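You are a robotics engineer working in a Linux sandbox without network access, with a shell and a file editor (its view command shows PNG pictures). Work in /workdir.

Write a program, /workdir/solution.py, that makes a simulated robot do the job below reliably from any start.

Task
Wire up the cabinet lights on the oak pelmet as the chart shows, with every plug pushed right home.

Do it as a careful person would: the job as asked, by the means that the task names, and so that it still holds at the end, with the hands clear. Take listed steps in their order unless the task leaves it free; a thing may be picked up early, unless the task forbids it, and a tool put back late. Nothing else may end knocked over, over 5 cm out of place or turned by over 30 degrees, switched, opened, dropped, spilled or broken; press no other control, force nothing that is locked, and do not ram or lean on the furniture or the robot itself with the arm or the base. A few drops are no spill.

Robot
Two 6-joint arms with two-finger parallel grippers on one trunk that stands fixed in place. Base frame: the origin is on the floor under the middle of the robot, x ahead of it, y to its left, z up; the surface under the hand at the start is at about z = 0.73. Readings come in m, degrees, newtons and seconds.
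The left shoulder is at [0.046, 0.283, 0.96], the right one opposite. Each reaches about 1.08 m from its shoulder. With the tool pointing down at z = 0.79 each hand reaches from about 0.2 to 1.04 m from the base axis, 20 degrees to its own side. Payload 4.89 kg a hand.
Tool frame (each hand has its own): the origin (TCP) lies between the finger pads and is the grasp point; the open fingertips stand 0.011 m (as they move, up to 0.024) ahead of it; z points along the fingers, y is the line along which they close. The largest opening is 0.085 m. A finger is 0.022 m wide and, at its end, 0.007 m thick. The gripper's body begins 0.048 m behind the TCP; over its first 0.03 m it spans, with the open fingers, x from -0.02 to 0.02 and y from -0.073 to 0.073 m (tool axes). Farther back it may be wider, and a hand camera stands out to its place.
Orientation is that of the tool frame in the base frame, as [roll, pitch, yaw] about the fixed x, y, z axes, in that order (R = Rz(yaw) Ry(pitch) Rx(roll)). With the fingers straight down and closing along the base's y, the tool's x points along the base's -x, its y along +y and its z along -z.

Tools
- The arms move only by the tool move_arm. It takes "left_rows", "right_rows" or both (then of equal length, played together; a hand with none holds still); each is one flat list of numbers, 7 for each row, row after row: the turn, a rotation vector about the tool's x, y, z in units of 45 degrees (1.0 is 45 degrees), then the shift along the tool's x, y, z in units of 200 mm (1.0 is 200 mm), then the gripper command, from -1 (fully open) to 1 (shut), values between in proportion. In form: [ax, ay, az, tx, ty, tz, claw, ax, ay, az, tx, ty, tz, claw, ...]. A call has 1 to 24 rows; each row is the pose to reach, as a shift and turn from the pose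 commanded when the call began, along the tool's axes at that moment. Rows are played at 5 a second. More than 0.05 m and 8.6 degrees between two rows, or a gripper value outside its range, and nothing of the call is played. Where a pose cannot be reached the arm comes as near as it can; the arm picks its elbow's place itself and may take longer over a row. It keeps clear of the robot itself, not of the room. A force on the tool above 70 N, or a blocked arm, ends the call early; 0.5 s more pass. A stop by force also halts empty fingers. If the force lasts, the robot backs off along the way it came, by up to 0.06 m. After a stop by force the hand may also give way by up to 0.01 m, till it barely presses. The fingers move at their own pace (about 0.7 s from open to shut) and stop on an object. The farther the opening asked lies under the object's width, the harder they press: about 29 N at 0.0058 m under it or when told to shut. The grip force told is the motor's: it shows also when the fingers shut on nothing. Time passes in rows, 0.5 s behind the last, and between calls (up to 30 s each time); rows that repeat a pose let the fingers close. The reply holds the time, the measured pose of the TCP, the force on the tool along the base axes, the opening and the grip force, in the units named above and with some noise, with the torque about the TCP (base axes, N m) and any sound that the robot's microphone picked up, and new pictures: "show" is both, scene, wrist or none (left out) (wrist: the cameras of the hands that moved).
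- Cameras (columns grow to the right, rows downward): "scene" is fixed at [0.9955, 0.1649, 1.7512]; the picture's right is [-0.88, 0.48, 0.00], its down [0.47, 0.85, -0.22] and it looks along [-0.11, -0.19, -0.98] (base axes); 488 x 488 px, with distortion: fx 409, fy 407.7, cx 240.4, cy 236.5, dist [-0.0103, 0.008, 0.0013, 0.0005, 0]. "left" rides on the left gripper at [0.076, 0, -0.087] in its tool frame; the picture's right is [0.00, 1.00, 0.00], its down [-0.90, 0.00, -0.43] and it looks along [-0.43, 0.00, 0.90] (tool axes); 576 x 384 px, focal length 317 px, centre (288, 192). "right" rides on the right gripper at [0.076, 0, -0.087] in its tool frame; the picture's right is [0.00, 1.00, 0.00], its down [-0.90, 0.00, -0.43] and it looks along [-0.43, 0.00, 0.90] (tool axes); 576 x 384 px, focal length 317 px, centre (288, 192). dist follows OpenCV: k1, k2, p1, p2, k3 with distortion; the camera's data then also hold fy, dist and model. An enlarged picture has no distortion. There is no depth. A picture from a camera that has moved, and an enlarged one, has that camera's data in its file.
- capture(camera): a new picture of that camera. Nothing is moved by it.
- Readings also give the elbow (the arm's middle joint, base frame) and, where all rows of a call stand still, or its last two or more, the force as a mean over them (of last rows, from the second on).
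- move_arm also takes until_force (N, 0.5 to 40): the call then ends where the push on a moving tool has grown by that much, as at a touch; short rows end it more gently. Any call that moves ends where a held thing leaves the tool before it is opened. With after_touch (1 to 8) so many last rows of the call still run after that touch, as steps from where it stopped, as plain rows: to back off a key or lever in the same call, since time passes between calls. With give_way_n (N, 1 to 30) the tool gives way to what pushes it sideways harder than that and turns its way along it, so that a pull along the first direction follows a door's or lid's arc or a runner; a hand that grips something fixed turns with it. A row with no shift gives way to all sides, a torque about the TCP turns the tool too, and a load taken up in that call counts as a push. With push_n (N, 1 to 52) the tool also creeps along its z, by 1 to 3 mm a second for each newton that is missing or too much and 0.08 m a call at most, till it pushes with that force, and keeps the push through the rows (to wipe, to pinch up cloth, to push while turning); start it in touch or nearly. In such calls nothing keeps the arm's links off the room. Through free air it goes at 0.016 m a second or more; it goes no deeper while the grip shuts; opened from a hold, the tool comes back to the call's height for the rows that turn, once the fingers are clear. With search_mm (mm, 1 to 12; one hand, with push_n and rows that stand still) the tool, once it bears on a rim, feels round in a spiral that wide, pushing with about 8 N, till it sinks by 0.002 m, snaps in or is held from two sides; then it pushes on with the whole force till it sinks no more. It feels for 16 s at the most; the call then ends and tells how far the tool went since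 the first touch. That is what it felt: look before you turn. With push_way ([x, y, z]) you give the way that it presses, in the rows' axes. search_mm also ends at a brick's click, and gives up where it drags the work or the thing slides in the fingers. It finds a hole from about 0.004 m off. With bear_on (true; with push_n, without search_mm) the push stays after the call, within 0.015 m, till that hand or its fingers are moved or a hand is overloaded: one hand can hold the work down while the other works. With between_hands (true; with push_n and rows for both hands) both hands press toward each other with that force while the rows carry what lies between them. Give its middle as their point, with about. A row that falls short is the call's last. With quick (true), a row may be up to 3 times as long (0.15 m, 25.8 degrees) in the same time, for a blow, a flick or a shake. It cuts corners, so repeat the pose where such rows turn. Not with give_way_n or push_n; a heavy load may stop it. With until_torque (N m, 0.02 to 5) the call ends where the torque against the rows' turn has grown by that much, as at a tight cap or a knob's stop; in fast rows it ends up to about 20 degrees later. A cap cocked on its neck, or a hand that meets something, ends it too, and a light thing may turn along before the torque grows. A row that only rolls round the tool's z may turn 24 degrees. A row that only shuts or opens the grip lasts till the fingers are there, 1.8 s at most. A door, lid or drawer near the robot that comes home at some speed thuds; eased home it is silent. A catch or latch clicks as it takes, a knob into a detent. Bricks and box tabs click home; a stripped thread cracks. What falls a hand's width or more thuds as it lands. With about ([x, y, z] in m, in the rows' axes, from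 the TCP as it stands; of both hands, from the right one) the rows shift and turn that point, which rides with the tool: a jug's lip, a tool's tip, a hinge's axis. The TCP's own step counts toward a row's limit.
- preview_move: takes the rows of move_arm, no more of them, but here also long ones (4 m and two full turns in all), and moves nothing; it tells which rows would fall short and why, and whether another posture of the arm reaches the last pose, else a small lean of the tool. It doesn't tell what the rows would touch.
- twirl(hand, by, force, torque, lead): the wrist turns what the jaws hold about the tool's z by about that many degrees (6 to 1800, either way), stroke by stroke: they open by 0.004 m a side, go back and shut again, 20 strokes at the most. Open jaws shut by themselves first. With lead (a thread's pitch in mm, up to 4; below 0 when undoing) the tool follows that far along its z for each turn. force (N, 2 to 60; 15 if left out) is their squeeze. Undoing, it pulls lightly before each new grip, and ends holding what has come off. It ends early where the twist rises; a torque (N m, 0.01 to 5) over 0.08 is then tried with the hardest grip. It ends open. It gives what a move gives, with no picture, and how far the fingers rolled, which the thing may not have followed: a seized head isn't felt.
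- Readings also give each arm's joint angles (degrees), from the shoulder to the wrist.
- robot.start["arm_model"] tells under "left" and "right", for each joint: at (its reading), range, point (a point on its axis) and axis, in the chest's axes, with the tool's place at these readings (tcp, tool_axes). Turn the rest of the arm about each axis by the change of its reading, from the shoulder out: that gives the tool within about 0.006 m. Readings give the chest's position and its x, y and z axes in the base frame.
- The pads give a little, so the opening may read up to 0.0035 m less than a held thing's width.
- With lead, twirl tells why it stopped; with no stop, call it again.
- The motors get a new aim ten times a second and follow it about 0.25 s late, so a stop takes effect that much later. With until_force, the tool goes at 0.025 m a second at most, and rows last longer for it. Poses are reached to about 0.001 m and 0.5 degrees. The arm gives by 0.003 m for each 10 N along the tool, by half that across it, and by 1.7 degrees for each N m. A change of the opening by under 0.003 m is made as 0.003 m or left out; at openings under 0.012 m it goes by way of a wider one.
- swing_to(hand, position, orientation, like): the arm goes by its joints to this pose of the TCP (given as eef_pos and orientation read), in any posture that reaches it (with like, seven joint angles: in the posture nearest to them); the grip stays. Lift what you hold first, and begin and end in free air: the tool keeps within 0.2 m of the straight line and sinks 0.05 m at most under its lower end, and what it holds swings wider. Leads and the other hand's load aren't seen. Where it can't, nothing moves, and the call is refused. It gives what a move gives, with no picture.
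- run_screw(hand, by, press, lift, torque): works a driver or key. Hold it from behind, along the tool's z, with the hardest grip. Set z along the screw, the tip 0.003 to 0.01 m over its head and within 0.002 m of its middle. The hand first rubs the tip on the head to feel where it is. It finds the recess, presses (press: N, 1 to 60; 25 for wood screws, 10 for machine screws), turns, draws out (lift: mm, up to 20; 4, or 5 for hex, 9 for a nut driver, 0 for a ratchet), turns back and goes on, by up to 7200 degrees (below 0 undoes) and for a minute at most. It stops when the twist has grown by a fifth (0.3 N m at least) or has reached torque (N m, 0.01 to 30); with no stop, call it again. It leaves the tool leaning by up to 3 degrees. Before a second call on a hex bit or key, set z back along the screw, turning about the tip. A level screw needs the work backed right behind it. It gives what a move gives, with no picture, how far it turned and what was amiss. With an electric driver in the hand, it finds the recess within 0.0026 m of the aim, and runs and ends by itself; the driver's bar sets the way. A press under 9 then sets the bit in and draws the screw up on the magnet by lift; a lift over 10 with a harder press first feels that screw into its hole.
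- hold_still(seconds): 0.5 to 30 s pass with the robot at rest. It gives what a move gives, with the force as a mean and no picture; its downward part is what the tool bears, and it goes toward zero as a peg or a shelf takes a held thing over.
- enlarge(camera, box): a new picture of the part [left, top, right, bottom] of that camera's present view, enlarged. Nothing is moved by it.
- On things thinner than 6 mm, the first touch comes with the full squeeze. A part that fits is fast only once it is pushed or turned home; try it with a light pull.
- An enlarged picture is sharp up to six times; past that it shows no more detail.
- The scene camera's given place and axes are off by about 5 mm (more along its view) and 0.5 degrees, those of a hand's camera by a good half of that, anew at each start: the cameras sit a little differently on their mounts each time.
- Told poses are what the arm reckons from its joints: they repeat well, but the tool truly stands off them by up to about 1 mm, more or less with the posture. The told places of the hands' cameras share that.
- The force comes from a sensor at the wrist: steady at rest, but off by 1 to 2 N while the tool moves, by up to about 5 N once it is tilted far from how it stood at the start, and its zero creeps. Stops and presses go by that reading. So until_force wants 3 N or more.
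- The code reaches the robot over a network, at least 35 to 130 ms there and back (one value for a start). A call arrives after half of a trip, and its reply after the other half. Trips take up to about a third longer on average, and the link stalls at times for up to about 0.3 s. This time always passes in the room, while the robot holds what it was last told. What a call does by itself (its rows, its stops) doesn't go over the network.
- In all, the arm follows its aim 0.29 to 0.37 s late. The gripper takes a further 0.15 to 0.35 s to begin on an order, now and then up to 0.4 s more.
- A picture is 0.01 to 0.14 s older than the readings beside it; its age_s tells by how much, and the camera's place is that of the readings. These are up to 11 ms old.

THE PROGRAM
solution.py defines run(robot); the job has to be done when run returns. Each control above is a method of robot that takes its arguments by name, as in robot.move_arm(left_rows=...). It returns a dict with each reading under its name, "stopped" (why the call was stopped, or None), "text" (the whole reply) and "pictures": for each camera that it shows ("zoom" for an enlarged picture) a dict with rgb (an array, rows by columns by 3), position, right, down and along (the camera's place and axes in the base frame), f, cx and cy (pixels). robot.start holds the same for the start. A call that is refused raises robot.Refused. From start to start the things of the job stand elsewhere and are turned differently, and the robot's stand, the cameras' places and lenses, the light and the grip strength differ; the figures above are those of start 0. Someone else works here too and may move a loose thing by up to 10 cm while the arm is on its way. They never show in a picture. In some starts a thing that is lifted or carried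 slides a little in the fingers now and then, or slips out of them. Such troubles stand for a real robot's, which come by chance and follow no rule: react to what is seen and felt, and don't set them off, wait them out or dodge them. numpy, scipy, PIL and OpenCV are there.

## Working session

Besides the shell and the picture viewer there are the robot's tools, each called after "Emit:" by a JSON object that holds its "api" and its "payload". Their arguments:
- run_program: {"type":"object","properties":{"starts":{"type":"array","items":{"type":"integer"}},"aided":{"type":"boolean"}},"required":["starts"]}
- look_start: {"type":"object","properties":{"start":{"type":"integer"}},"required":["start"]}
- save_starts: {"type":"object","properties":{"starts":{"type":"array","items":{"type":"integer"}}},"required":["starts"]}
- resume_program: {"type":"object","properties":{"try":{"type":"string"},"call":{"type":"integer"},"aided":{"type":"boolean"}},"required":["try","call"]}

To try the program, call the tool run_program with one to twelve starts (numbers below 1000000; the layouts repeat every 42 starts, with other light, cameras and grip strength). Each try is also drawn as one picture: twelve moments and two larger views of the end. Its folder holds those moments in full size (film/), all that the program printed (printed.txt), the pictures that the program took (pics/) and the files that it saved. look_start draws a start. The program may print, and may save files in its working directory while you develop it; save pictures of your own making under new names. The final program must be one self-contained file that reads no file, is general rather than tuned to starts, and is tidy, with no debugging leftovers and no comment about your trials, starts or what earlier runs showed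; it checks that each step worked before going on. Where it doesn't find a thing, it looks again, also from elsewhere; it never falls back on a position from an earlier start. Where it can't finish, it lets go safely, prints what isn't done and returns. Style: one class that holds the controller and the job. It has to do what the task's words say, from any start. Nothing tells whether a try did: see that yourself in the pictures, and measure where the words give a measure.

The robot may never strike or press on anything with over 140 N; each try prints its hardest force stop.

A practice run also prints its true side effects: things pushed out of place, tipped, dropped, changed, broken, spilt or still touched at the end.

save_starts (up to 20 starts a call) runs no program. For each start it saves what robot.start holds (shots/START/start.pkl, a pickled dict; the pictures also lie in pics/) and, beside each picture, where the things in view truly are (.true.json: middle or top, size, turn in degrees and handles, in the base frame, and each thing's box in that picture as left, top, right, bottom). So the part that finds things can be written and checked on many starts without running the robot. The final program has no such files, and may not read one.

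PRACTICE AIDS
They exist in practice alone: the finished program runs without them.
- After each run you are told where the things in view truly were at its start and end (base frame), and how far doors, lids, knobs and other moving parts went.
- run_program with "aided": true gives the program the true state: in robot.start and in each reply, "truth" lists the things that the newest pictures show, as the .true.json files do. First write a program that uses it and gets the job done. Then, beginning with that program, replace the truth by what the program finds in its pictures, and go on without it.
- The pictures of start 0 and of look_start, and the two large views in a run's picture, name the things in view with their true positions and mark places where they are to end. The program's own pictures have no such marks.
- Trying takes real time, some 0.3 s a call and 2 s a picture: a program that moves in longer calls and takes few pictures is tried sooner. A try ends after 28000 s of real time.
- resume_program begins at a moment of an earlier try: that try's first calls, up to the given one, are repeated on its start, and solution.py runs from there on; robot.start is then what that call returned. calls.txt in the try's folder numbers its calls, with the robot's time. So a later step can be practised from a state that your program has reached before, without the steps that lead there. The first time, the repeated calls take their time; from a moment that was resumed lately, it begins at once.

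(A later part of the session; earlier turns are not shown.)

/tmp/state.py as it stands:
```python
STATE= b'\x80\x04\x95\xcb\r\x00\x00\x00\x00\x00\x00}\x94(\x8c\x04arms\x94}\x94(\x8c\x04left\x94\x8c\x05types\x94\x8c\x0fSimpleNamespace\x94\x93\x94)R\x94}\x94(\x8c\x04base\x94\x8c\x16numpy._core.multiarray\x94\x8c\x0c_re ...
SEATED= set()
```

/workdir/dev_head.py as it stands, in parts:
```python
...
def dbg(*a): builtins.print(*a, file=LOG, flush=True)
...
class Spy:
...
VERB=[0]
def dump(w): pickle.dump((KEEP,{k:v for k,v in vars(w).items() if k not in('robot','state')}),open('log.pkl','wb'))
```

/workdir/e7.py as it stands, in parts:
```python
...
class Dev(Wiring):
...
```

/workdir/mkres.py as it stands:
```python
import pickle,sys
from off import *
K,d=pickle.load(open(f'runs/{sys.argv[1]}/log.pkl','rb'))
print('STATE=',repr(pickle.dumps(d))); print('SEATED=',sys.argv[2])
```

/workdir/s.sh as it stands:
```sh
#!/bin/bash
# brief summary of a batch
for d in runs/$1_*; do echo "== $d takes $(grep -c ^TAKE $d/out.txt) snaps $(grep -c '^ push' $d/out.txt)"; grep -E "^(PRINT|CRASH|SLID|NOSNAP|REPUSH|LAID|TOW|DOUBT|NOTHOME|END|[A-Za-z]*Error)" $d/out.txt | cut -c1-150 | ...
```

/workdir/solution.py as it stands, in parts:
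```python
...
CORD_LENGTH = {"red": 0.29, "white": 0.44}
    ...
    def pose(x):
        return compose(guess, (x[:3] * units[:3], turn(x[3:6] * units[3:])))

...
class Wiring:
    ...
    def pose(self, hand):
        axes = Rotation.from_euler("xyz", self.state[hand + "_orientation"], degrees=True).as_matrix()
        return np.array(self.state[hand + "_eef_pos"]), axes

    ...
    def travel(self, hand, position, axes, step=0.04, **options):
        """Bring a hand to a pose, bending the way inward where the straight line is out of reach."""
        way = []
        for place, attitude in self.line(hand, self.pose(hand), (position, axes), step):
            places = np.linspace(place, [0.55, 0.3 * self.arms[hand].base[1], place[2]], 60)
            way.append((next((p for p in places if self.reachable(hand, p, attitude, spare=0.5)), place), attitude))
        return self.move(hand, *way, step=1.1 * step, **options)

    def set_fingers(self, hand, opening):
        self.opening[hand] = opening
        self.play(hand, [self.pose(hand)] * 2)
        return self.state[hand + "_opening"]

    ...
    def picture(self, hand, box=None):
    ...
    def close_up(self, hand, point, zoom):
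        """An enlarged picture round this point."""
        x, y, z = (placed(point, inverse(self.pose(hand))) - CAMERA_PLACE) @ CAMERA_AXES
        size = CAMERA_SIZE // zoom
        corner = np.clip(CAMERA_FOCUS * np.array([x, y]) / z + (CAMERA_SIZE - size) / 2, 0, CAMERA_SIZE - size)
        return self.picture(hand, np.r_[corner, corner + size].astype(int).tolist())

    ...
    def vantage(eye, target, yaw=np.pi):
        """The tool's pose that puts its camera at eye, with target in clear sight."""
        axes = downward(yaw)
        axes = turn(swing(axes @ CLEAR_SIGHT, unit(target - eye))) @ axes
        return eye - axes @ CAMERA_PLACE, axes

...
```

Emit:
{"api": "run_program", "payload": {"starts": [207,208,209,211,212,213,214,215,218,219,227,246]}}

```text
start 207: the program ran to its end; ended at 1581 s after 876 calls; force stops 0; side effects: none; picture: runs/022_start207/film.png
truly, at the start (base frame, m): red supply lead middle [0.776, -0.281, 0.733]; red supply plug middle [0.791, -0.187, 0.736], turned 102.0 degrees; red supply plug middle [0.749, -0.19, 0.736], turned 81.0 degrees; red supply lead middle [0.669, -0.224, 0.733]; red supply plug middle [0.699, -0.133, 0.736], turned 92.0 degrees; red supply plug middle [0.657, -0.129, 0.736], turned 71.0 degrees; white lamp lead middle [0.705, 0.006, 0.732]; white lamp plug middle [0.795, 0.105, 0.736], turned 65.0 degrees; white lamp plug middle [0.76, 0.128, 0.736], turned 55.0 degrees; white lamp lead middle [0.735, 0.348, 0.732]; white lamp plug middle [0.822, 0.246, 0.736], turned 127.0 degrees; white lamp plug middle [0.786, 0.224, 0.736], turned 123.0 degrees; white lamp lead middle [0.691, 0.13, 0.732]; white lamp plug middle [0.685, -0.004, 0.736], turned 86.0 degrees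; white lamp plug middle [0.643, 0.004, 0.736], turned 80.0 degrees; oak oil bottle middle [0.787, -0.523, 0.783], turned 90.0 degrees
truly, at the end (base frame, m): red supply lead middle [0.72, -0.182, 0.746]; red supply plug middle [0.628, -0.148, 0.76], turned 31.0 degrees; red supply plug middle [0.628, -0.21, 0.76], turned 35.0 degrees; red supply lead middle [0.72, -0.078, 0.746]; red supply plug middle [0.628, -0.048, 0.76], turned 17.0 degrees; red supply plug middle [0.628, -0.102, 0.76], turned -13.0 degrees; white lamp lead middle [0.736, 0.115, 0.745]; white lamp plug middle [0.626, 0.153, 0.76], turned -38.0 degrees; white lamp plug middle [0.626, 0.084, 0.76], turned 68.0 degrees; white lamp lead middle [0.724, 0.207, 0.748]; white lamp plug middle [0.627, 0.04, 0.76], turned -92.0 degrees; white lamp plug middle [0.626, 0.311, 0.76], turned -130.0 degrees; white lamp lead middle [0.709, 0.139, 0.752]; white lamp plug middle [0.722, 0.131, 0.736], turned -30.0 degrees; white lamp plug middle [0.627, 0.232, 0.76], turned -90.0 degrees; wiring chart middle [0.386, 0.011, 0.863], turned 89.0 degrees

start 208: the program ran to its end; ended at 685 s after 418 calls; force stops 0; side effects: none; picture: runs/022_start208/film.png
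truly, at the start (base frame, m): red supply lead middle [0.626, -0.291, 0.734]; red supply plug middle [0.653, -0.2, 0.736], turned 125.0 degrees; red supply plug middle [0.611, -0.197, 0.736], turned 170.0 degrees; red supply lead middle [0.653, -0.219, 0.733]; red supply plug middle [0.667, -0.125, 0.736], turned -78.0 degrees; red supply plug middle [0.626, -0.128, 0.736], turned -87.0 degrees; white lamp lead middle [0.762, -0.193, 0.732]; white lamp plug middle [0.777, -0.06, 0.736], turned 101.0 degrees; white lamp plug middle [0.736, -0.062, 0.736], turned 91.0 degrees; white lamp lead middle [0.675, 0.237, 0.732]; white lamp plug middle [0.746, 0.123, 0.736], turned 119.0 degrees; white lamp plug middle [0.707, 0.107, 0.736], turned 115.0 degrees; white lamp lead middle [0.605, 0.185, 0.732]; white lamp plug middle [0.654, 0.064, 0.736], turned 105.0 degrees; white lamp plug middle [0.615, 0.049, 0.736], turned 108.0 degrees; oak oil bottle middle [0.737, -0.573, 0.783], turned 90.0 degrees
truly, at the end (base frame, m): red supply lead middle [0.67, -0.229, 0.746]; red supply plug middle [0.578, -0.198, 0.76], turned -41.0 degrees; red supply plug middle [0.578, -0.26, 0.76], turned 3.0 degrees; red supply lead middle [0.669, -0.132, 0.745]; red supply plug middle [0.578, -0.098, 0.76], turned -53.0 degrees; red supply plug middle [0.578, -0.152, 0.76], turned 7.0 degrees; white lamp lead middle [0.706, 0.054, 0.743]; white lamp plug middle [0.576, 0.103, 0.76], turned 11.0 degrees; white lamp plug middle [0.576, 0.034, 0.76], turned -16.0 degrees; white lamp lead middle [0.694, 0.068, 0.742]; white lamp plug middle [0.576, -0.054, 0.76], turned 176.0 degrees; white lamp plug middle [0.576, 0.182, 0.76], turned -144.0 degrees; white lamp lead middle [0.688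, 0.122, 0.74]; white lamp plug middle [0.576, -0.01, 0.76], turned 125.0 degrees; white lamp plug middle [0.576, 0.261, 0.76], turned 99.0 degrees; wiring chart middle [0.326, 0.009, 0.863], turned 93.0 degrees

start 209: the program ran to its end; ended at 794 s after 438 calls; force stops 0; side effects: none; picture: runs/022_start209/film.png
truly, at the start (base frame, m): red supply lead middle [0.742, -0.356, 0.733]; red supply plug middle [0.756, -0.262, 0.736], turned 101.0 degrees; red supply plug middle [0.715, -0.265, 0.736], turned 81.0 degrees; red supply lead middle [0.696, -0.163, 0.733]; red supply plug middle [0.685, -0.068, 0.736], turned 117.0 degrees; red supply plug middle [0.645, -0.082, 0.736], turned 96.0 degrees; white lamp lead middle [0.821, -0.032, 0.732]; white lamp plug middle [0.798, 0.101, 0.736], turned 118.0 degrees; white lamp plug middle [0.758, 0.087, 0.736], turned 108.0 degrees; white lamp lead middle [0.699, 0.39, 0.732]; white lamp plug middle [0.738, 0.261, 0.736], turned 104.0 degrees; white lamp plug middle [0.696, 0.255, 0.736], turned 104.0 degrees; white lamp lead middle [0.665, 0.173, 0.732]; white lamp plug middle [0.664, 0.036, 0.736], turned 38.0 degrees; white lamp plug middle [0.626, 0.054, 0.736], turned 73.0 degrees; oak oil bottle middle [0.737, -0.573, 0.783], turned 90.0 degrees
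truly, at the end (base frame, m): red supply lead middle [0.669, -0.233, 0.746]; red supply plug middle [0.578, -0.198, 0.76], turned -66.0 degrees; red supply plug middle [0.578, -0.26, 0.76], turned -44.0 degrees; red supply lead middle [0.67, -0.126, 0.746]; red supply plug middle [0.578, -0.098, 0.76], turned -4.0 degrees; red supply plug middle [0.578, -0.152, 0.76], turned -29.0 degrees; white lamp lead middle [0.707, 0.06, 0.742]; white lamp plug middle [0.576, 0.103, 0.76], turned -40.0 degrees; white lamp plug middle [0.576, 0.034, 0.76], turned 28.0 degrees; white lamp lead middle [0.694, 0.068, 0.743]; white lamp plug middle [0.576, -0.054, 0.76], turned -95.0 degrees; white lamp plug middle [0.576, 0.182, 0.76], turned -147.0 degrees; white lamp lead middle [0.679, 0.146, 0.743]; white lamp plug middle [0.576, -0.01, 0.76], turned -119.0 degrees; white lamp plug middle [0.576, 0.261, 0.76], turned -92.0 degrees; wiring chart middle [0.325, -0.029, 0.863], turned 88.0 degrees

start 211: the program ran to its end; ended at 743 s after 419 calls; force stops 0; side effects: none; picture: runs/022_start211/film.png
truly, at the start (base frame, m): red supply lead middle [0.581, -0.534, 0.733]; red supply plug middle [0.632, -0.453, 0.736], turned 78.0 degrees; red supply plug middle [0.593, -0.439, 0.736], turned 58.0 degrees; red supply lead middle [0.647, -0.266, 0.733]; red supply plug middle [0.68, -0.176, 0.736], turned 90.0 degrees; red supply plug middle [0.638, -0.171, 0.736], turned 69.0 degrees; white lamp lead middle [0.779, -0.202, 0.732]; white lamp plug middle [0.809, -0.071, 0.736], turned 95.0 degrees; white lamp plug middle [0.767, -0.068, 0.736], turned 85.0 degrees; white lamp lead middle [0.737, 0.21, 0.732]; white lamp plug middle [0.802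, 0.091, 0.736], turned 144.0 degrees; white lamp plug middle [0.763, 0.079, 0.736], turned 117.0 degrees; white lamp lead middle [0.676, 0.145, 0.733]; white lamp plug middle [0.676, 0.012, 0.736], turned 25.0 degrees; white lamp plug middle [0.634, 0.015, 0.736], turned -2.0 degrees; wiring chart middle [0.32, -0.137, 0.863], turned 88.0 degrees
truly, at the end (base frame, m): red supply lead middle [0.67, -0.329, 0.747]; red supply plug middle [0.578, -0.298, 0.76], turned -64.0 degrees; red supply plug middle [0.578, -0.36, 0.761], turned -173.0 degrees; red supply lead middle [0.67, -0.226, 0.746]; red supply plug middle [0.578, -0.198, 0.76], turned 45.0 degrees; red supply plug middle [0.578, -0.252, 0.76], turned 63.0 degrees; white lamp lead middle [0.707, -0.027, 0.744]; white lamp plug middle [0.576, 0.003, 0.76], turned -40.0 degrees; white lamp plug middle [0.576, -0.066, 0.76], turned -16.0 degrees; white lamp lead middle [0.691, -0.042, 0.742]; white lamp plug middle [0.576, -0.154, 0.76], turned 174.0 degrees; white lamp plug middle [0.576, 0.082, 0.76], turned 161.0 degrees; white lamp lead middle [0.688, 0.026, 0.744]; white lamp plug middle [0.576, -0.11, 0.76], turned 138.0 degrees; white lamp plug middle [0.576, 0.161, 0.76], turned -116.0 degrees; wiring chart middle [0.32, -0.137, 0.863], turned 88.0 degrees

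start 212: the program ran to its end; ended at 1065 s after 592 calls; force stops 0; side effects: lamp lead is still touched; picture: runs/022_start212/film.png
truly, at the start (base frame, m): red supply lead middle [0.753, -0.395, 0.733]; red supply plug middle [0.741, -0.3, 0.736], turned 117.0 degrees; red supply plug middle [0.702, -0.314, 0.736], turned 97.0 degrees; red supply lead middle [0.699, -0.162, 0.733]; red supply plug middle [0.676, -0.07, 0.736], turned 124.0 degrees; red supply plug middle [0.639, -0.089, 0.736], turned 104.0 degrees; white lamp lead middle [0.79, -0.145, 0.732]; white lamp plug middle [0.768, -0.013, 0.736], turned 117.0 degrees; white lamp plug middle [0.728, -0.026, 0.736], turned 107.0 degrees; white lamp lead middle [0.692, 0.211, 0.732]; white lamp plug middle [0.79, 0.119, 0.736], turned 134.0 degrees; white lamp plug middle [0.757, 0.094, 0.736], turned 129.0 degrees; white lamp lead middle [0.609, 0.15, 0.732]; white lamp plug middle [0.64, 0.024, 0.736], turned 98.0 degrees; white lamp plug middle [0.599, 0.014, 0.736], turned 115.0 degrees; wiring chart middle [0.33, -0.012, 0.863], turned 89.0 degrees
truly, at the end (base frame, m): red supply lead middle [0.669, -0.232, 0.746]; red supply plug middle [0.578, -0.198, 0.76], turned -88.0 degrees; red supply plug middle [0.578, -0.26, 0.76], turned 9.0 degrees; red supply lead middle [0.67, -0.126, 0.746]; red supply plug middle [0.578, -0.098, 0.76], turned 59.0 degrees; red supply plug middle [0.578, -0.152, 0.76], turned -43.0 degrees; white lamp lead middle [0.793, -0.144, 0.732]; white lamp plug middle [0.768, -0.013, 0.736], turned 147.0 degrees; white lamp plug middle [0.728, -0.026, 0.736], turned 168.0 degrees; white lamp lead middle [0.64, 0.127, 0.748];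 white lamp plug middle [0.576, 0.034, 0.76], turned -111.0 degrees; white lamp plug middle [0.772, 0.088, 0.737], turned 144.0 degrees; white lamp lead middle [0.679, 0.099, 0.793]; white lamp plug middle [0.576, -0.054, 0.76], turned -80.0 degrees; white lamp plug middle [0.581, 0.182, 0.761], turned 115.0 degrees; wiring chart middle [0.33, -0.012, 0.863], turned 89.0 degrees

start 213: the program ran to its end; ended at 845 s after 455 calls; force stops 0; side effects: none; picture: runs/022_start213/film.png
truly, at the start (base frame, m): red supply lead middle [0.624, -0.463, 0.733]; red supply plug middle [0.674, -0.382, 0.736], turned 80.0 degrees; red supply plug middle [0.635, -0.368, 0.736], turned -104.0 degrees; red supply lead middle [0.629, -0.286, 0.733]; red supply plug middle [0.634, -0.19, 0.736], turned 110.0 degrees; red supply plug middle [0.593, -0.197, 0.736], turned 84.0 degrees; white lamp lead middle [0.73, -0.095, 0.732]; white lamp plug middle [0.808, 0.015, 0.736], turned 73.0 degrees; white lamp plug middle [0.77, 0.033, 0.736], turned 63.0 degrees; white lamp lead middle [0.813, 0.236, 0.732]; white lamp plug middle [0.759, 0.113, 0.736], turned 63.0 degrees; white lamp plug middle [0.724, 0.136, 0.736], turned 59.0 degrees; white lamp lead middle [0.67, 0.132, 0.732]; white lamp plug middle [0.697, 0.0, 0.736], turned 99.0 degrees; white lamp plug middle [0.655, -0.002, 0.736], turned 94.0 degrees; wiring chart middle [0.318, -0.035, 0.863], turned 89.0 degrees
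truly, at the end (base frame, m): red supply lead middle [0.669, -0.179, 0.745]; red supply plug middle [0.578, -0.148, 0.76], turned 38.0 degrees; red supply plug middle [0.578, -0.202, 0.76], turned -10.0 degrees; red supply lead middle [0.655, -0.296, 0.747]; red supply plug middle [0.578, -0.31, 0.76], turned -84.0 degrees; red supply plug middle [0.578, -0.248, 0.76], turned 8.0 degrees; white lamp lead middle [0.668, -0.043, 0.744]; white lamp plug middle [0.576, 0.053, 0.76], turned 18.0 degrees; white lamp plug middle [0.576, -0.016, 0.76], turned -79.0 degrees; white lamp lead middle [0.689, 0.076, 0.744]; white lamp plug middle [0.576, -0.06, 0.76], turned 178.0 degrees; white lamp plug middle [0.576, 0.211, 0.76], turned 109.0 degrees; white lamp lead middle [0.694, 0.014, 0.742]; white lamp plug middle [0.576, -0.104, 0.76], turned 165.0 degrees; white lamp plug middle [0.576, 0.132, 0.76], turned -142.0 degrees; wiring chart middle [0.318, -0.035, 0.863], turned 89.0 degrees

start 214: the program ran to its end; ended at 1323 s after 694 calls; force stops 0; side effects: none; picture: runs/022_start214/film.png
truly, at the start (base frame, m): red supply lead middle [0.967, -0.252, 0.733]; red supply plug middle [0.977, -0.157, 0.736], turned 105.0 degrees; red supply plug middle [0.935, -0.163, 0.736], turned 84.0 degrees; red supply lead middle [0.713, -0.274, 0.733]; red supply plug middle [0.779, -0.205, 0.736], turned 67.0 degrees; red supply plug middle [0.743, -0.183, 0.736], turned 46.0 degrees; white lamp lead middle [0.794, -0.067, 0.736]; white lamp plug middle [0.749, 0.042, 0.736], turned 115.0 degrees; white lamp plug middle [0.707, 0.038, 0.736], turned 118.0 degrees; white lamp lead middle [0.895, 0.164, 0.732]; white lamp plug middle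 [0.88, 0.031, 0.736], turned 81.0 degrees; white lamp plug middle [0.84, 0.042, 0.736], turned 76.0 degrees; white lamp lead middle [0.758, 0.068, 0.732]; white lamp plug middle [0.796, -0.063, 0.736], turned -124.0 degrees; white lamp plug middle [0.754, -0.065, 0.736], turned -49.0 degrees; wiring chart middle [0.429, -0.081, 0.863], turned 88.0 degrees
truly, at the end (base frame, m): red supply lead middle [0.77, -0.28, 0.746]; red supply plug middle [0.678, -0.248, 0.76], turned -49.0 degrees; red supply plug middle [0.678, -0.31, 0.76], turned 86.0 degrees; red supply lead middle [0.763, -0.196, 0.749]; red supply plug middle [0.678, -0.148, 0.761], turned 179.0 degrees; red supply plug middle [0.678, -0.202, 0.76], turned -155.0 degrees; white lamp lead middle [0.775, 0.075, 0.749]; white lamp plug middle [0.676, 0.053, 0.76], turned -53.0 degrees; white lamp plug middle [0.676, -0.016, 0.76], turned -9.0 degrees; white lamp lead middle [0.78, 0.092, 0.749]; white lamp plug middle [0.676, -0.06, 0.76], turned -21.0 degrees; white lamp plug middle [0.676, 0.211, 0.76], turned -71.0 degrees; white lamp lead middle [0.79, 0.012, 0.747]; white lamp plug middle [0.676, -0.104, 0.76], turned -169.0 degrees; white lamp plug middle [0.676, 0.132, 0.76], turned -90.0 degrees; wiring chart middle [0.429, -0.081, 0.863], turned 88.0 degrees

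start 215: the program ran to its end; ended at 726 s after 411 calls; force stops 0; side effects: none; picture: runs/022_start215/film.png
truly, at the start (base frame, m): red supply lead middle [0.783, -0.156, 0.733]; red supply plug middle [0.831, -0.074, 0.736], turned 80.0 degrees; red supply plug middle [0.791, -0.061, 0.736], turned 60.0 degrees; red supply lead middle [0.605, -0.165, 0.733]; red supply plug middle [0.645, -0.079, 0.736], turned 86.0 degrees; red supply plug middle [0.604, -0.07, 0.736], turned 65.0 degrees; white lamp lead middle [0.707, -0.059, 0.732]; white lamp plug middle [0.798, 0.041, 0.736], turned 66.0 degrees; white lamp plug middle [0.762, 0.064, 0.736], turned 56.0 degrees; white lamp lead middle [0.719, 0.341, 0.732]; white lamp plug middle [0.807, 0.239, 0.736], turned 128.0 degrees; white lamp plug middle [0.771, 0.217, 0.736], turned 123.0 degrees; white lamp lead middle [0.669, 0.202, 0.732]; white lamp plug middle [0.677, 0.068, 0.736], turned 91.0 degrees; white lamp plug middle [0.635, 0.072, 0.736], turned 86.0 degrees; wiring chart middle [0.322, 0.167, 0.863], turned 90.0 degrees
truly, at the end (base frame, m): red supply lead middle [0.67, -0.13, 0.746]; red supply plug middle [0.578, -0.098, 0.76], turned -53.0 degrees; red supply plug middle [0.578, -0.16, 0.76], turned -28.0 degrees; red supply lead middle [0.67, -0.028, 0.746]; red supply plug middle [0.578, 0.002, 0.76], turned 15.0 degrees; red supply plug middle [0.578, -0.052, 0.76], turned -166.0 degrees; white lamp lead middle [0.694, 0.162, 0.743]; white lamp plug middle [0.576, 0.282, 0.76], turned 80.0 degrees; white lamp plug middle [0.576, 0.046, 0.76], turned -72.0 degrees; white lamp lead middle [0.689, 0.226, 0.745]; white lamp plug middle [0.576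, 0.09, 0.759], turned -175.0 degrees; white lamp plug middle [0.576, 0.361, 0.76], turned 179.0 degrees; white lamp lead middle [0.697, 0.202, 0.741]; white lamp plug middle [0.576, 0.134, 0.76], turned -132.0 degrees; white lamp plug middle [0.576, 0.203, 0.76], turned -142.0 degrees; wiring chart middle [0.322, 0.167, 0.863], turned 90.0 degrees

start 218: the program ran to its end; ended at 723 s after 415 calls; force stops 0; side effects: none; picture: runs/022_start218/film.png
truly, at the start (base frame, m): red supply lead middle [0.848, -0.283, 0.733]; red supply plug middle [0.853, -0.188, 0.736], turned 108.0 degrees; red supply plug middle [0.812, -0.195, 0.736], turned 87.0 degrees; red supply lead middle [0.607, -0.242, 0.733]; red supply plug middle [0.667, -0.167, 0.736], turned 72.0 degrees; red supply plug middle [0.629, -0.149, 0.736], turned 51.0 degrees; white lamp lead middle [0.753, -0.117, 0.732]; white lamp plug middle [0.78, 0.015, 0.736], turned 96.0 degrees; white lamp plug middle [0.738, 0.017, 0.736], turned 86.0 degrees; white lamp lead middle [0.797, 0.219, 0.732]; white lamp plug middle [0.828, 0.088, 0.736], turned 101.0 degrees; white lamp plug middle [0.786, 0.085, 0.736], turned 96.0 degrees; white lamp lead middle [0.679, 0.16, 0.732]; white lamp plug middle [0.675, 0.025, 0.736], turned 86.0 degrees; white lamp plug middle [0.634, 0.033, 0.736], turned 81.0 degrees; oak oil bottle middle [0.737, -0.573, 0.783], turned 90.0 degrees
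truly, at the end (base frame, m): red supply lead middle [0.67, -0.126, 0.746]; red supply plug middle [0.578, -0.098, 0.76], turned -148.0 degrees; red supply plug middle [0.578, -0.152, 0.76], turned -47.0 degrees; red supply lead middle [0.67, -0.229, 0.746]; red supply plug middle [0.578, -0.198, 0.76], turned -41.0 degrees; red supply plug middle [0.578, -0.26, 0.76], turned -13.0 degrees; white lamp lead middle [0.694, 0.063, 0.743]; white lamp plug middle [0.576, 0.182, 0.76], turned -13.0 degrees; white lamp plug middle [0.576, -0.054, 0.76], turned 61.0 degrees; white lamp lead middle [0.706, 0.062, 0.744]; white lamp plug middle [0.576, 0.034, 0.76], turned 163.0 degrees; white lamp plug middle [0.576, 0.103, 0.76], turned 151.0 degrees; white lamp lead middle [0.688, 0.132, 0.741]; white lamp plug middle [0.576, -0.01, 0.76], turned -171.0 degrees; white lamp plug middle [0.576, 0.261, 0.76], turned -120.0 degrees; wiring chart middle [0.324, -0.043, 0.863], turned 90.0 degrees

start 219: the program ran to its end; ended at 760 s after 437 calls; force stops 0; side effects: none; picture: runs/022_start219/film.png
truly, at the start (base frame, m): red supply lead middle [0.758, -0.258, 0.733]; red supply plug middle [0.818, -0.184, 0.736], turned 71.0 degrees; red supply plug middle [0.78, -0.166, 0.736], turned 50.0 degrees; red supply lead middle [0.618, -0.285, 0.733]; red supply plug middle [0.633, -0.19, 0.736], turned 102.0 degrees; red supply plug middle [0.591, -0.193, 0.736], turned 81.0 degrees; white lamp lead middle [0.741, -0.074, 0.732]; white lamp plug middle [0.805, 0.044, 0.736], turned 79.0 degrees; white lamp plug middle [0.766, 0.058, 0.736], turned 69.0 degrees; white lamp lead middle [0.82, 0.288, 0.732]; white lamp plug middle [0.78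, 0.16, 0.736], turned 70.0 degrees; white lamp plug middle [0.742, 0.178, 0.736], turned 65.0 degrees; white lamp lead middle [0.609, 0.245, 0.732]; white lamp plug middle [0.661, 0.122, 0.736], turned 102.0 degrees; white lamp plug middle [0.621, 0.11, 0.736], turned 93.0 degrees; oak oil bottle middle [0.737, -0.573, 0.783], turned 90.0 degrees
truly, at the end (base frame, m): red supply lead middle [0.67, -0.23, 0.746]; red supply plug middle [0.578, -0.198, 0.76], turned -19.0 degrees; red supply plug middle [0.578, -0.26, 0.76], turned -37.0 degrees; red supply lead middle [0.67, -0.125, 0.746]; red supply plug middle [0.578, -0.098, 0.76], turned -28.0 degrees; red supply plug middle [0.578, -0.152, 0.76], turned 11.0 degrees; white lamp lead middle [0.707, 0.056, 0.745]; white lamp plug middle [0.576, 0.103, 0.76], turned 97.0 degrees; white lamp plug middle [0.576, 0.034, 0.76], turned -27.0 degrees; white lamp lead middle [0.689, 0.121, 0.743]; white lamp plug middle [0.576, -0.01, 0.76], turned 144.0 degrees; white lamp plug middle [0.576, 0.261, 0.76], turned 115.0 degrees; white lamp lead middle [0.683, 0.081, 0.754]; white lamp plug middle [0.576, -0.054, 0.76], turned 132.0 degrees; white lamp plug middle [0.576, 0.182, 0.76], turned -85.0 degrees; wiring chart middle [0.335, 0.021, 0.863], turned 92.0 degrees

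start 227: the program ran to its end; ended at 846 s after 462 calls; force stops 0; side effects: none; picture: runs/022_start227/film.png
truly, at the start (base frame, m): red supply lead middle [0.512, 0.378, 0.733]; red supply plug middle [0.551, 0.291, 0.736], turned -46.0 degrees; red supply plug middle [0.584, 0.316, 0.736], turned -67.0 degrees; red supply lead middle [0.704, 0.212, 0.733]; red supply plug middle [0.659, 0.132, 0.736], turned -103.0 degrees; red supply plug middle [0.697, 0.115, 0.736], turned 111.0 degrees; white lamp lead middle [0.469, 0.115, 0.732]; white lamp plug middle [0.5, -0.016, 0.736], turned -59.0 degrees; white lamp plug middle [0.539, 0.0, 0.736], turned -69.0 degrees; white lamp lead middle [0.542, -0.329, 0.732]; white lamp plug middle [0.55, -0.194, 0.736], turned -97.0 degrees; white lamp plug middle [0.592, -0.203, 0.736], turned -101.0 degrees; white lamp lead middle [0.63, -0.092, 0.732]; white lamp plug middle [0.643, 0.042, 0.736], turned -99.0 degrees; white lamp plug middle [0.684, 0.032, 0.736], turned -103.0 degrees; oak oil bottle middle [0.563, 0.573, 0.783], turned -90.0 degrees
truly, at the end (base frame, m): red supply lead middle [0.632, 0.12, 0.746]; red supply plug middle [0.722, 0.098, 0.76], turned -163.0 degrees; red supply plug middle [0.722, 0.152, 0.759], turned -170.0 degrees; red supply lead middle [0.65, 0.256, 0.745]; red supply plug middle [0.722, 0.198, 0.76], turned -114.0 degrees; red supply plug middle [0.722, 0.26, 0.76], turned -120.0 degrees; white lamp lead middle [0.606, -0.063, 0.744]; white lamp plug middle [0.724, -0.182, 0.76], turned 155.0 degrees; white lamp plug middle [0.724, 0.054, 0.76], turned 147.0 degrees; white lamp lead middle [0.611, -0.126, 0.744]; white lamp plug middle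 [0.724, 0.01, 0.76], turned -17.0 degrees; white lamp plug middle [0.724, -0.261, 0.76], turned 36.0 degrees; white lamp lead middle [0.598, -0.082, 0.741]; white lamp plug middle [0.724, -0.034, 0.76], turned 3.0 degrees; white lamp plug middle [0.724, -0.103, 0.76], turned -13.0 degrees

start 246: the program ran to its end; ended at 797 s after 439 calls; force stops 0; side effects: none; picture: runs/022_start246/film.png
truly, at the start (base frame, m): red supply lead middle [0.446, 0.286, 0.733]; red supply plug middle [0.472, 0.194, 0.736], turned -155.0 degrees; red supply plug middle [0.509, 0.215, 0.736], turned -61.0 degrees; red supply lead middle [0.626, 0.222, 0.733]; red supply plug middle [0.612, 0.127, 0.736], turned -78.0 degrees; red supply plug middle [0.654, 0.131, 0.736], turned -99.0 degrees; white lamp lead middle [0.509, 0.175, 0.732]; white lamp plug middle [0.489, 0.042, 0.736], turned -70.0 degrees; white lamp plug middle [0.531, 0.043, 0.736], turned -91.0 degrees; white lamp lead middle [0.639, -0.252, 0.734]; white lamp plug middle [0.547, -0.156, 0.736], turned -60.0 degrees; white lamp plug middle [0.582, -0.128, 0.736], turned -54.0 degrees; white lamp lead middle [0.617, -0.233, 0.732]; white lamp plug middle [0.639, -0.1, 0.736], turned 82.0 degrees; white lamp plug middle [0.679, -0.113, 0.736], turned -73.0 degrees; oak oil bottle middle [0.563, 0.573, 0.783], turned -90.0 degrees
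truly, at the end (base frame, m): red supply lead middle [0.63, 0.229, 0.746]; red supply plug middle [0.722, 0.198, 0.76], turned 167.0 degrees; red supply plug middle [0.722, 0.26, 0.76], turned 158.0 degrees; red supply lead middle [0.63, 0.126, 0.746]; red supply plug middle [0.722, 0.098, 0.76], turned -171.0 degrees; red supply plug middle [0.722, 0.152, 0.76], turned -173.0 degrees; white lamp lead middle [0.606, -0.063, 0.743]; white lamp plug middle [0.724, -0.182, 0.76], turned -150.0 degrees; white lamp plug middle [0.724, 0.054, 0.76], turned 148.0 degrees; white lamp lead middle [0.643, -0.15, 0.744]; white lamp plug middle [0.724, 0.01, 0.76], turned 44.0 degrees; white lamp plug middle [0.724, -0.261, 0.76], turned -90.0 degrees; white lamp lead middle [0.604, -0.109, 0.74]; white lamp plug middle [0.724, -0.034, 0.76], turned 32.0 degrees; white lamp plug middle [0.724, -0.103, 0.76], turned 9.0 degrees
```

```bash
cd /workdir; ./s.sh 022 | grep -v REPUSH | cut -c1-170
```

```text
== runs/022_start207 takes 14 snaps 9
      1 TOW left [ 54. 122.] [133. 261.] 2.6
      1 PRINT Trying again: the lead is caught or has slipped.
      1 LAID [143. 150.]
      1 TOW left [ 74. 118.] [115. 272.] 3.3
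      1 PRINT Trying again: the lead is caught or has slipped.
      1 TOW left [ 90. 105.] [ 48. 259.] 8.9
      1 PRINT Trying again: the lead is caught or has slipped.
      1 TOW left [ 84. 208.] [169. 293.] 6.1
      1 PRINT Trying again: the lead is caught or has slipped.
      1 TOW left [159. 190.] [313. 149.] 1.1
      1 PRINT Trying again: the lead is caught or has slipped.
      1 PRINT Trying again: the fingers did not shut on the plug alone.
      1 TOW left [129. 209.] [-31. 209.] 6.6
      1 PRINT Trying again: the lead is caught or has slipped.
      1 TOW left [183. 188.] [338. 230.] 12.2
      1 PRINT Trying again: the lead is caught or has slipped.
      1 TOW left [111. 230.] [-44. 188.] 9.0
      1 PRINT Trying again: the lead is caught or has slipped.
      1 TOW left [142. 187.] [202. 291.] 11.9
      1 PRINT Trying again: the lead is caught or has slipped.
      1 TOW left [112. 198.] [ 48. 261.] 7.0
      1 PRINT Trying again: the lead is caught or has slipped.
      1 LAID [203. 105.]
      1 TOW left [171. 199.] [ 33. 119.] 3.3
      1 TOW left [113. 172.] [112. 232.] 12.7
      1 PRINT Trying again: the lead is caught or has slipped.
      1 TOW right [90. 65.] [-66. 111.] 22.8
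      1 PRINT Trying again: the lead is caught or has slipped.
      1 PRINT Trying again: there is less room to take the plug than it seemed.
      1 TOW left [115. 142.] [-42.  96.] 8.9
      1 PRINT Trying again: the fingers did not shut on the cord alone.
      1 TOW left [177.  82.] [254. 127.] 21.0
      1 PRINT Trying again: the fingers did not shut on the cord alone.
      1 TOW left [164.  83.] [250.  80.] 20.5
      1 PRINT Trying again: the fingers did not shut on the cord alone.
      1 TOW left [188.  66.] [273. 151.] 28.8
      1 PRINT Trying again: the lead is caught or has slipped.
      1 TOW left [62. 87.] [-95.  82.] 30.7
      1 PRINT Trying again: the lead is caught or has slipped.
      1 PRINT Trying again: no plug that is needed can be taken.
      1 TOW left [187.  70.] [265. 115.] 39.9
      1 PRINT Trying again: the lead is caught or has slipped.
      1 TOW left [162.  86.] [252.  86.] 39.3
      1 PRINT Trying again: the fingers did not shut on the cord alone.
      1 TOW right [ 57. 123.] [-47.  62.] 16.1
      1 PRINT Trying again: the lead is caught or has slipped.
      1 TOW left [211. 168.] [349.  88.] 4.8
      1 PRINT Trying again: the lead is caught or has slipped.
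      1 PRINT Trying again: something is in the fingers' way.
      1 PRINT Not done, as too many tries failed: sockets [5], counted from the driver, have no plug home.
      1 END 1581.2 [0.6152 0.0304 0.7298] [-0.0016  1.     -0.    ]
      9 'heard': 'snap' 0
== runs/022_start208 takes 10 snaps 10
      1 PRINT All leads are plugged in as the chart shows.
      1 END 684.9 [ 0.5652 -0.0188  0.7299] [0.0022 1.     0.    ]
     10 'heard': 'snap' 0
== runs/022_start209 takes 10 snaps 10
      1 TOW left [313. 159.] [399.  79.] 3.5
      1 PRINT All leads are plugged in as the chart shows.
      1 END 793.9 [ 0.565  -0.0191  0.7302] [-0.0001  1.     -0.    ]
     10 'heard': 'snap' 0
== runs/022_start211 takes 10 snaps 10
      1 PRINT All leads are plugged in as the chart shows.
      1 END 742.5 [ 0.5647 -0.1189  0.7295] [-0.0019  1.     -0.    ]
     10 'heard': 'snap' 0
== runs/022_start212 takes 7 snaps 7
      1 TOW left [132.  55.] [ 52. 193.] 1.9
      1 TOW left [ 94. 153.] [184. 153.] 1.6
     14 PRINT Trying again: a cord hangs on the fingers.
      1 PRINT Not done, as too many tries failed: sockets [6, 8, 10], counted from the driver, have no plug home.
      1 PRINT The hands could not be drawn clear: a cord hangs on the fingers.
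      1 END 1065.3 [ 0.565  -0.0196  0.73  ] [-0.0009  1.     -0.    ]
      7 'heard': 'snap' 0
== runs/022_start213 takes 11 snaps 10
      1 LAID [-200.  105.]
      1 PRINT All leads are plugged in as the chart shows.
      1 END 844.8 [ 0.5652 -0.0691  0.73  ] [0.0004 1.     0.    ]
     10 'heard': 'snap' 0
== runs/022_start214 takes 11 snaps 10
      1 TOW left [ 92. 151.] [247. 193.] 9.2
      1 PRINT Trying again: the lead is caught or has slipped.
      1 TOW left [104. 162.] [259. 204.] 10.1
      1 PRINT Trying again: the lead is caught or has slipped.
      1 TOW right [  4. 162.] [-54. 177.] 9.1
      1 TOW right [-50. 144.] [-74. 231.] 10.2
      1 PRINT Trying again: the lead is caught or has slipped.
      1 TOW right [-25. 169.] [-163.   88.] 6.6
      1 TOW right [-30. 109.] [-62. 225.] 5.2
      1 PRINT Trying again: the lead is caught or has slipped.
      1 TOW right [-32. 114.] [-94. 213.] 17.5
      1 PRINT Trying again: the lead is caught or has slipped.
      1 TOW right [-92. 161.] [-150.  177.] 9.7
      1 PRINT Trying again: the lead is caught or has slipped.
      1 TOW right [-92. 158.] [-144.  188.] 22.4
      1 PRINT Trying again: the lead is caught or has slipped.
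      1 TOW right [-117.  166.] [-203.   85.] 15.8
      1 SLID None 66
      1 LAID [ 59. 165.]
      1 PRINT All leads are plugged in as the chart shows.
      1 END 1323.1 [ 0.6651 -0.0692  0.7304] [-0.002  1.    -0.   ]
     10 'heard': 'snap' 0
== runs/022_start215 takes 10 snaps 10
      1 PRINT All leads are plugged in as the chart shows.
      1 END 725.7 [0.565  0.0806 0.7302] [-0.0009  1.     -0.    ]
     10 'heard': 'snap' 0
== runs/022_start218 takes 10 snaps 10
      1 PRINT All leads are plugged in as the chart shows.
      1 END 723.2 [ 0.5653 -0.0192  0.7301] [-0.0004  1.     -0.    ]
     10 'heard': 'snap' 0
== runs/022_start219 takes 10 snaps 10
      1 TOW left [173.  55.] [113. 159.] 1.5
      1 PRINT All leads are plugged in as the chart shows.
      1 END 759.9 [ 0.5649 -0.0196  0.7299] [-0.0032  1.     -0.    ]
     10 'heard': 'snap' 0
== runs/022_start227 takes 11 snaps 10
      1 SLID None 26
      1 LAID [ 76. 165.]
      1 TOW left [-228.  149.] [-124.   89.] 0.8
      1 PRINT All leads are plugged in as the chart shows.
      1 END 846.5 [0.7351 0.0196 0.7298] [ 0.0032 -1.     -0.    ]
     10 'heard': 'snap' 0
== runs/022_start246 takes 10 snaps 10
      1 TOW right [200. 136.] [355.  95.] 8.8
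      1 PRINT All leads are plugged in as the chart shows.
      1 END 796.8 [0.7352 0.0187 0.7295] [-0.002 -1.     0.   ]
     10 'heard': 'snap' 0
```

```bash
cd /workdir && grep -v "^  fit" runs/022_start212/out.txt | sed -n '/survey 4/,$p' | cut -c1-200 | sed 's/the force on the tool changed by as much as w/F/' | head -60; ls runs/022_start212/pics | tail -4; ls runs/022_start212/film
```

```text
survey 4 left call 220 t 343.0 [0, 1, 2, 3]
  seen white (45,75,104)>2:146 (-10,165,-65)>3:242 (35,34,104)>0:146 (3,204,-70)>1:242 (114,191,129)>5:146 (140,225,129)>4:146
TAKE white [45. 75.] -> 4 left 1.6 True
 took 1.7 True [ 6.1  0.  19.7] [180.  -0.   0.] 0.0125 
 held [ 5.9 -0.  19.6] [180.    0.1   0. ] 46
   # 234 381.5 left {'push_n': 16, 'search_mm': 4} stopped in row 3 (left hand): it sank and bears again, or is held from two  [0.5888, -0.0544, 0.7801] [179.8, 0.6, -179.8] [0.7, 0.2, 0.0] 0.0125 {'t
   # 235 386.0 left {'until_force': 32}  [0.5841, -0.0541, 0.78] [-179.7, 0.8, -179.9] [23.0, -1.7, -5.6] 0.0125 {'heard': 'snap'}
 push [-5.  -0.2  0.5] [-0.2  0.5  0.2] False [-0.4 -0.3  0. ] [-0.2 -0.5 -0.1] True
 inspect 4 [-0.7 -0.2 -0.4] [-0.3 -3.8  0.1] 49
survey 5 left call 253 t 414.4 [0, 1, 2, 3, 4]
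  seen white (-10,165,-65)>2:241 (34,34,104)>5:239 (3,204,-70)>0:241 (140,225,129)>4:239 (114,192,129)>3:239 S(-35,13,0)>1:239
TOW left [132.  55.] [ 52. 193.] 1.9
   # 254 422.1 left {}  [0.6191, 0.1129, 0.8457] [179.8, -0.2, -148.2] [-0.5, 0.0, 0.2] 0.0176 {}
   # 255 423.6 left {}  [0.6192, 0.1126, 0.7859] [179.8, -0.2, -148.3] [-0.6, 0.3, 0.2] 0.0176 {}
   # 256 426.9 left {'until_force': 4}  [0.6196, 0.1132, 0.7553] [-179.8, 0.1, -148.8] [-0.8, 0.2, 0.4] 0.0176 {}
   # 257 428.6 left {}  [0.6197, 0.1132, 0.7553] [-179.8, 0.1, -148.8] [-0.6, -0.2, 0.7] 0.0029 {}
   # 258 431.3 left {'until_force': 6}  [0.6197, 0.113, 0.805] [-179.8, 0.1, -148.8] [-0.7, 0.3, -0.6] 0.0029 {}
   # 259 432.2 left {'until_force': 6}  [0.6197, 0.113, 0.8048] [-179.8, 0.1, -148.8] [-1.0, 0.3, -0.4] 0.0029 {}
   # 260 439.3 left {'until_force': 6}  [0.758, 0.0332, 0.7996] [179.8, -0.1, -176.3] [-1.1, 0.4, -0.2] 0.0026 {}
   # 261 442.4 left {'until_force': 4}  [0.759, 0.0331, 0.7594] [179.8, -0.1, -176.3] [-0.9, -0.1, 0.4] 0.0026 {}
   # 262 443.9 left {}  [0.759, 0.033, 0.7595] [179.8, -0.1, -176.8] [-0.7, -0.2, 0.6] 0.0211 {}
   # 263 445.6 left {}  [0.7584, 0.0332, 0.8441] [179.8, -0.1, -176.8] [-0.5, 0.0, -0.1] 0.0211 {}
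survey 6 left call 272 t 455.2 [0, 1, 2, 3, 4]
  seen white (31,83,-45)>5:211 (114,195,124)>2:211 (140,225,129)>1:211 (3,204,-70)>4:215 (-10,165,-65)>3:215 S(-35,13,0)>0:211
TAKE white [31. 83.] -> 8 left 0.5 True
 took 0.3 True [ 5.8  0.  19.8] [180.   -0.3   0. ] 0.0125 
 held [ 5.9  0.  19.9] [180.   -0.1   0. ] 57
   # 285 491.1 left {'push_n': 16, 'search_mm': 4} stopped in row 3 (left hand): it sank and bears again, or is held from two  [0.5842, 0.1816, 0.7802] [-179.8, 0.7, -180.0] [1.1, 0.1, -0.4] 0.0125 {'
 push [-0.8 -0.1  0.6] [ 0.2  0.8 -0. ] True [-0.7 -0.1  0.2] [ 0.2 -0.2 -0. ] True
 inspect 8 [-1.   0.2 -0.6] [2.3 0.1 0.2] 60
survey 7 left call 300 t 511.0 [0, 1, 2, 3, 4, 8]
  seen white (-10,165,-65)>1:245 (4,204,-70)>0:245 (114,195,124)>3:245 (140,225,129)>2:245
TAKE white [140. 225.] -> 6 left 2.3 True
 took 2.4 True [ 5.9 -0.  20.4] [180.    0.3   0. ] 0.0125 
 held [ 5.6 -0.  19.8] [180.    0.2   0. ] 67
   # 314 550.6 left {'push_n': 16, 'search_mm': 4} stopped in row 3 (left hand): it sank and bears again, or is held from two  [0.584, 0.0336, 0.78] [-180.0, 0.6, 179.8] [-0.4, 0.0, 0.3] 0.0125 {'the 
 push [-0.6 -0.2  0.4] [ 0.   0.4 -0.3] True [-0.6 -0.3  0.2] [-0.  -0.2  0.1] True
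 inspect 6 [-0.8  0.1 -0.9] [-0.4 -1.3  0.2] 70
survey 8 left call 329 t 570.3 [0, 1, 2, 3, 4, 6, 8]
  seen white (-10,165,-65)>1:220 (4,204,-70)>0:220 (79,200,164)>3:220 S(53,13,0)>2:220
TOW left [ 94. 153.] [184. 153.] 1.6
   # 330 576.7 left {}  [0.718, 0.0756, 0.845] [-179.9, 0.2, 158.9] [-0.6, 0.2, -0.4] 0.0173 {}
   # 331 578.2 left {}  [0.7181, 0.0753, 0.7852] [-179.9, 0.2, 159.0] [-0.5, 0.5, -0.1] 0.0173 {}
   # 332 581.5 left {'until_force': 4}  [0.7174, 0.0748, 0.7553] [179.6, -0.3, 159.0] [-0.8, -0.4, -0.2] 0.0173 {}
   # 333 583.2 left {}  [0.7174, 0.0748, 0.7553] [179.6, -0.3, 159.0] [-0.8, 0.0, -0.1] 0.0029 {}
   # 334 585.9 left {'until_force': 6}  [0.7174, 0.0747, 0.8044] [179.6, -0.4, 159.0] [-0.4, 0.5, -1.2] 0.0029 {}
   # 335 590.2 left {'until_force': 6}  [0.7178, 0.1642, 0.7998] [179.9, 0.3, 106.8] [-0.8, -1.1, -0.4] 0.0029 {}
   # 336 593.3 left {'until_force': 4}  [0.7178, 0.1641, 0.7594] [179.9, 0.3, 106.3] [-0.1, -0.1, 0.2] 0.0029 {}
   # 337 594.8 left {}  [0.7179, 0.1641, 0.7594] [179.9, 0.3, 106.3] [-0.5, -0.4, 0.3] 0.0208 {}
   # 338 596.5 left {}  [0.7169, 0.164, 0.8443] [179.9, 0.3, 106.3] [-1.7, -0.1, -2.2] 0.0208 {}
   # 339 598.0 left {'until_force': 5} stopped in row 1 (left hand): F [0.7165, 0.1635, 0.856] [179.8, 0.4, 106.4] [-1.4, 0.0, -1.5] 0.0208 {'stopped in row
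   # 343 606.3 left {'until_force': 8} stopped in row 2 (left hand): F [0.7167, 0.1645, 0.8625] [179.9, 0.3, 106.4] [-3.1, -0.3, -4.4] 0.0205 {'stopped in r
   # 347 614.3 left {'until_force': 12} stopped in row 2 (left hand): F [0.7149, 0.1643, 0.866] [179.8, 0.4, 106.4] [-4.4, 0.4, -5.0] 0.0198 {'stopped in ro
   # 351 622.9 left {'until_force': 20} stopped in row 2 (left hand): F [0.7118, 0.1639, 0.8703] [-179.9, 0.2, 106.4] [-6.1, 0.1, -7.7] 0.0205 {'stopped in 
PRINT Trying again: a cord hangs on the fingers.
   # 356 630.9 left {'until_force': 5} stopped in row 1 (left hand): F [0.7182, 0.1644, 0.8613] [-179.9, 0.1, 106.4] [-3.1, -0.2, -3.5] 0.0198 {'stopped in 
   # 360 639.1 left {'until_force': 8} stopped in row 2 (left hand): F [0.7184, 0.1638, 0.8631] [-179.9, 0.2, 106.4] [-4.2, -0.2, -4.6] 0.0205 {'stopped in 
   # 364 647.1 left {'until_force': 12} stopped in row 2 (left hand): F [0.717, 0.1641, 0.865] [-179.9, 0.2, 106.4] [-5.7, 0.3, -5.2] 0.0198 {'stopped in ro
   # 368 655.6 left {'until_force': 20} stopped in row 2 (left hand): F [0.7146, 0.164, 0.8681] [-179.9, 0.2, 106.4] [-5.6, 0.1, -7.1] 0.0205 {'stopped in r
PRINT Trying again: a cord hangs on the fingers.
369_zoom.json
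369_zoom.png
370_zoom.json
370_zoom.png
00_0s.png
01_41s.png
02_64s.png
03_123s.png
04_182s.png
05_232s.png
06_338s.png
07_424s.png
08_601s.png
09_824s.png
10_914s.png
11_1065s.png
```

View /workdir/runs/022_start212/film.png

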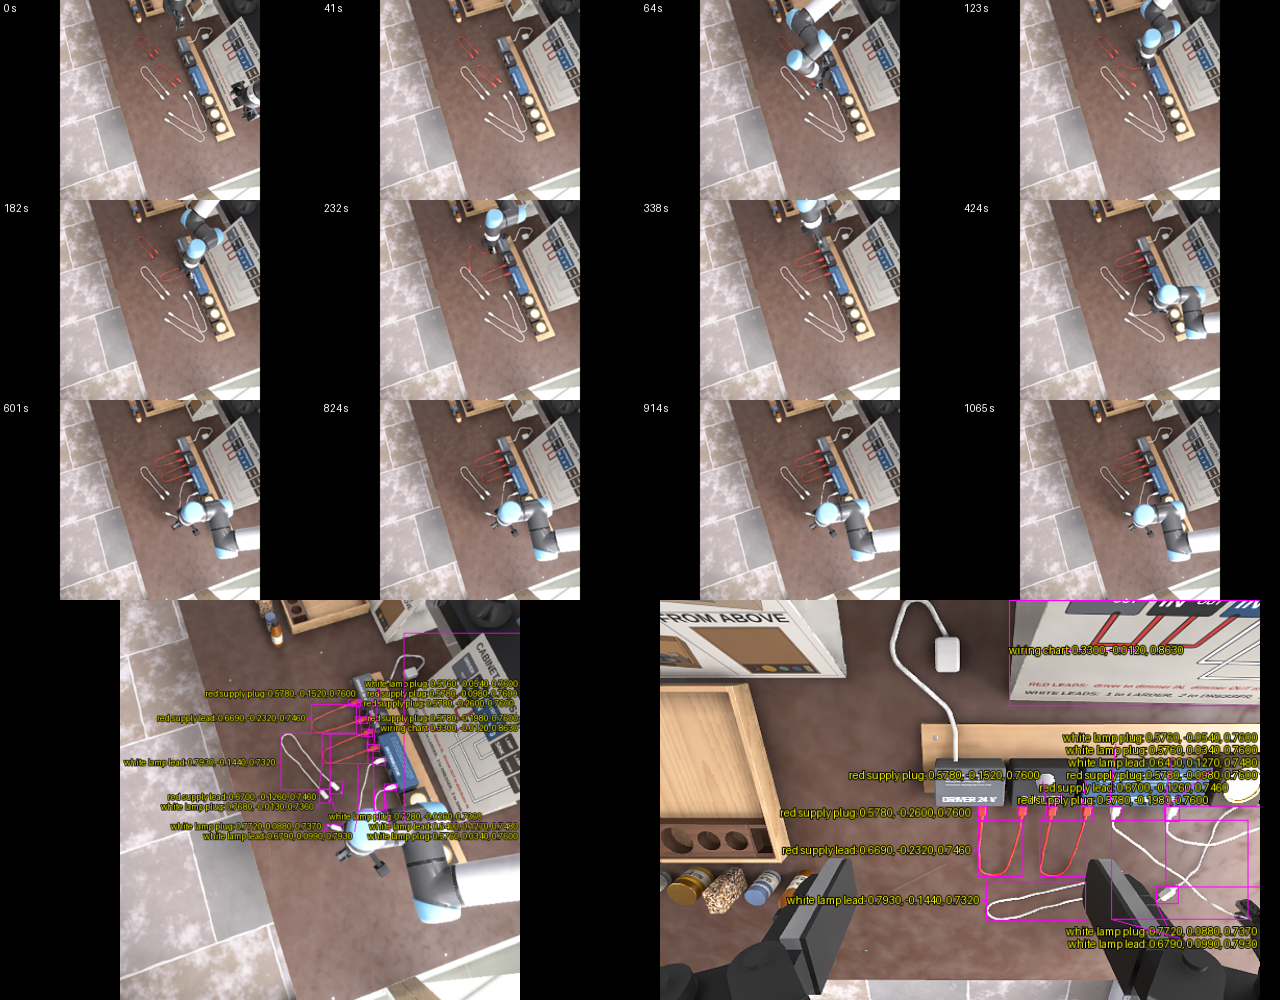

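```bash
cd /workdir && python mkres.py 022_start212 "{0,1,2,3,4,6,8}" > /tmp/state.py && cat > e8.py <<'EOF'
def save(n,v): cv2.imwrite(n,v.rgb[...,::-1])
def run(robot):
    w=Dev(Spy(robot)); w.__dict__.update(pickle.loads(STATE)); w.seated=set(SEATED); w.latched=set(SEATED); w.strained=set(); w.handled=[]; w.tries=[0]*10
    w.pairs={c:[] for c in CORD_LENGTH}; w.parked={'right'}; VERB[0]=1
    try:
        w.opening['left']=.021
        save('my_a.png',w.picture('left'))
        t=w.pose('left')[0]
        w.travel('right',*w.vantage(t+[0.05,-.28,.12],t,np.pi*1.4),rest=2)
        save('my_b.png',w.close_up('right',t,3))
        w.set_fingers('left',.085)
        save('my_c.png',w.picture('left'))
        save('my_d.png',w.close_up('right',t,3))
    except Exception: dbg('CRASH',traceback.format_exc())
    w.scene=None; dump(w)
EOF
cat src/*.py dev_head.py e7.py /tmp/state.py e8.py > solution.py
```

```text
(no output)
```

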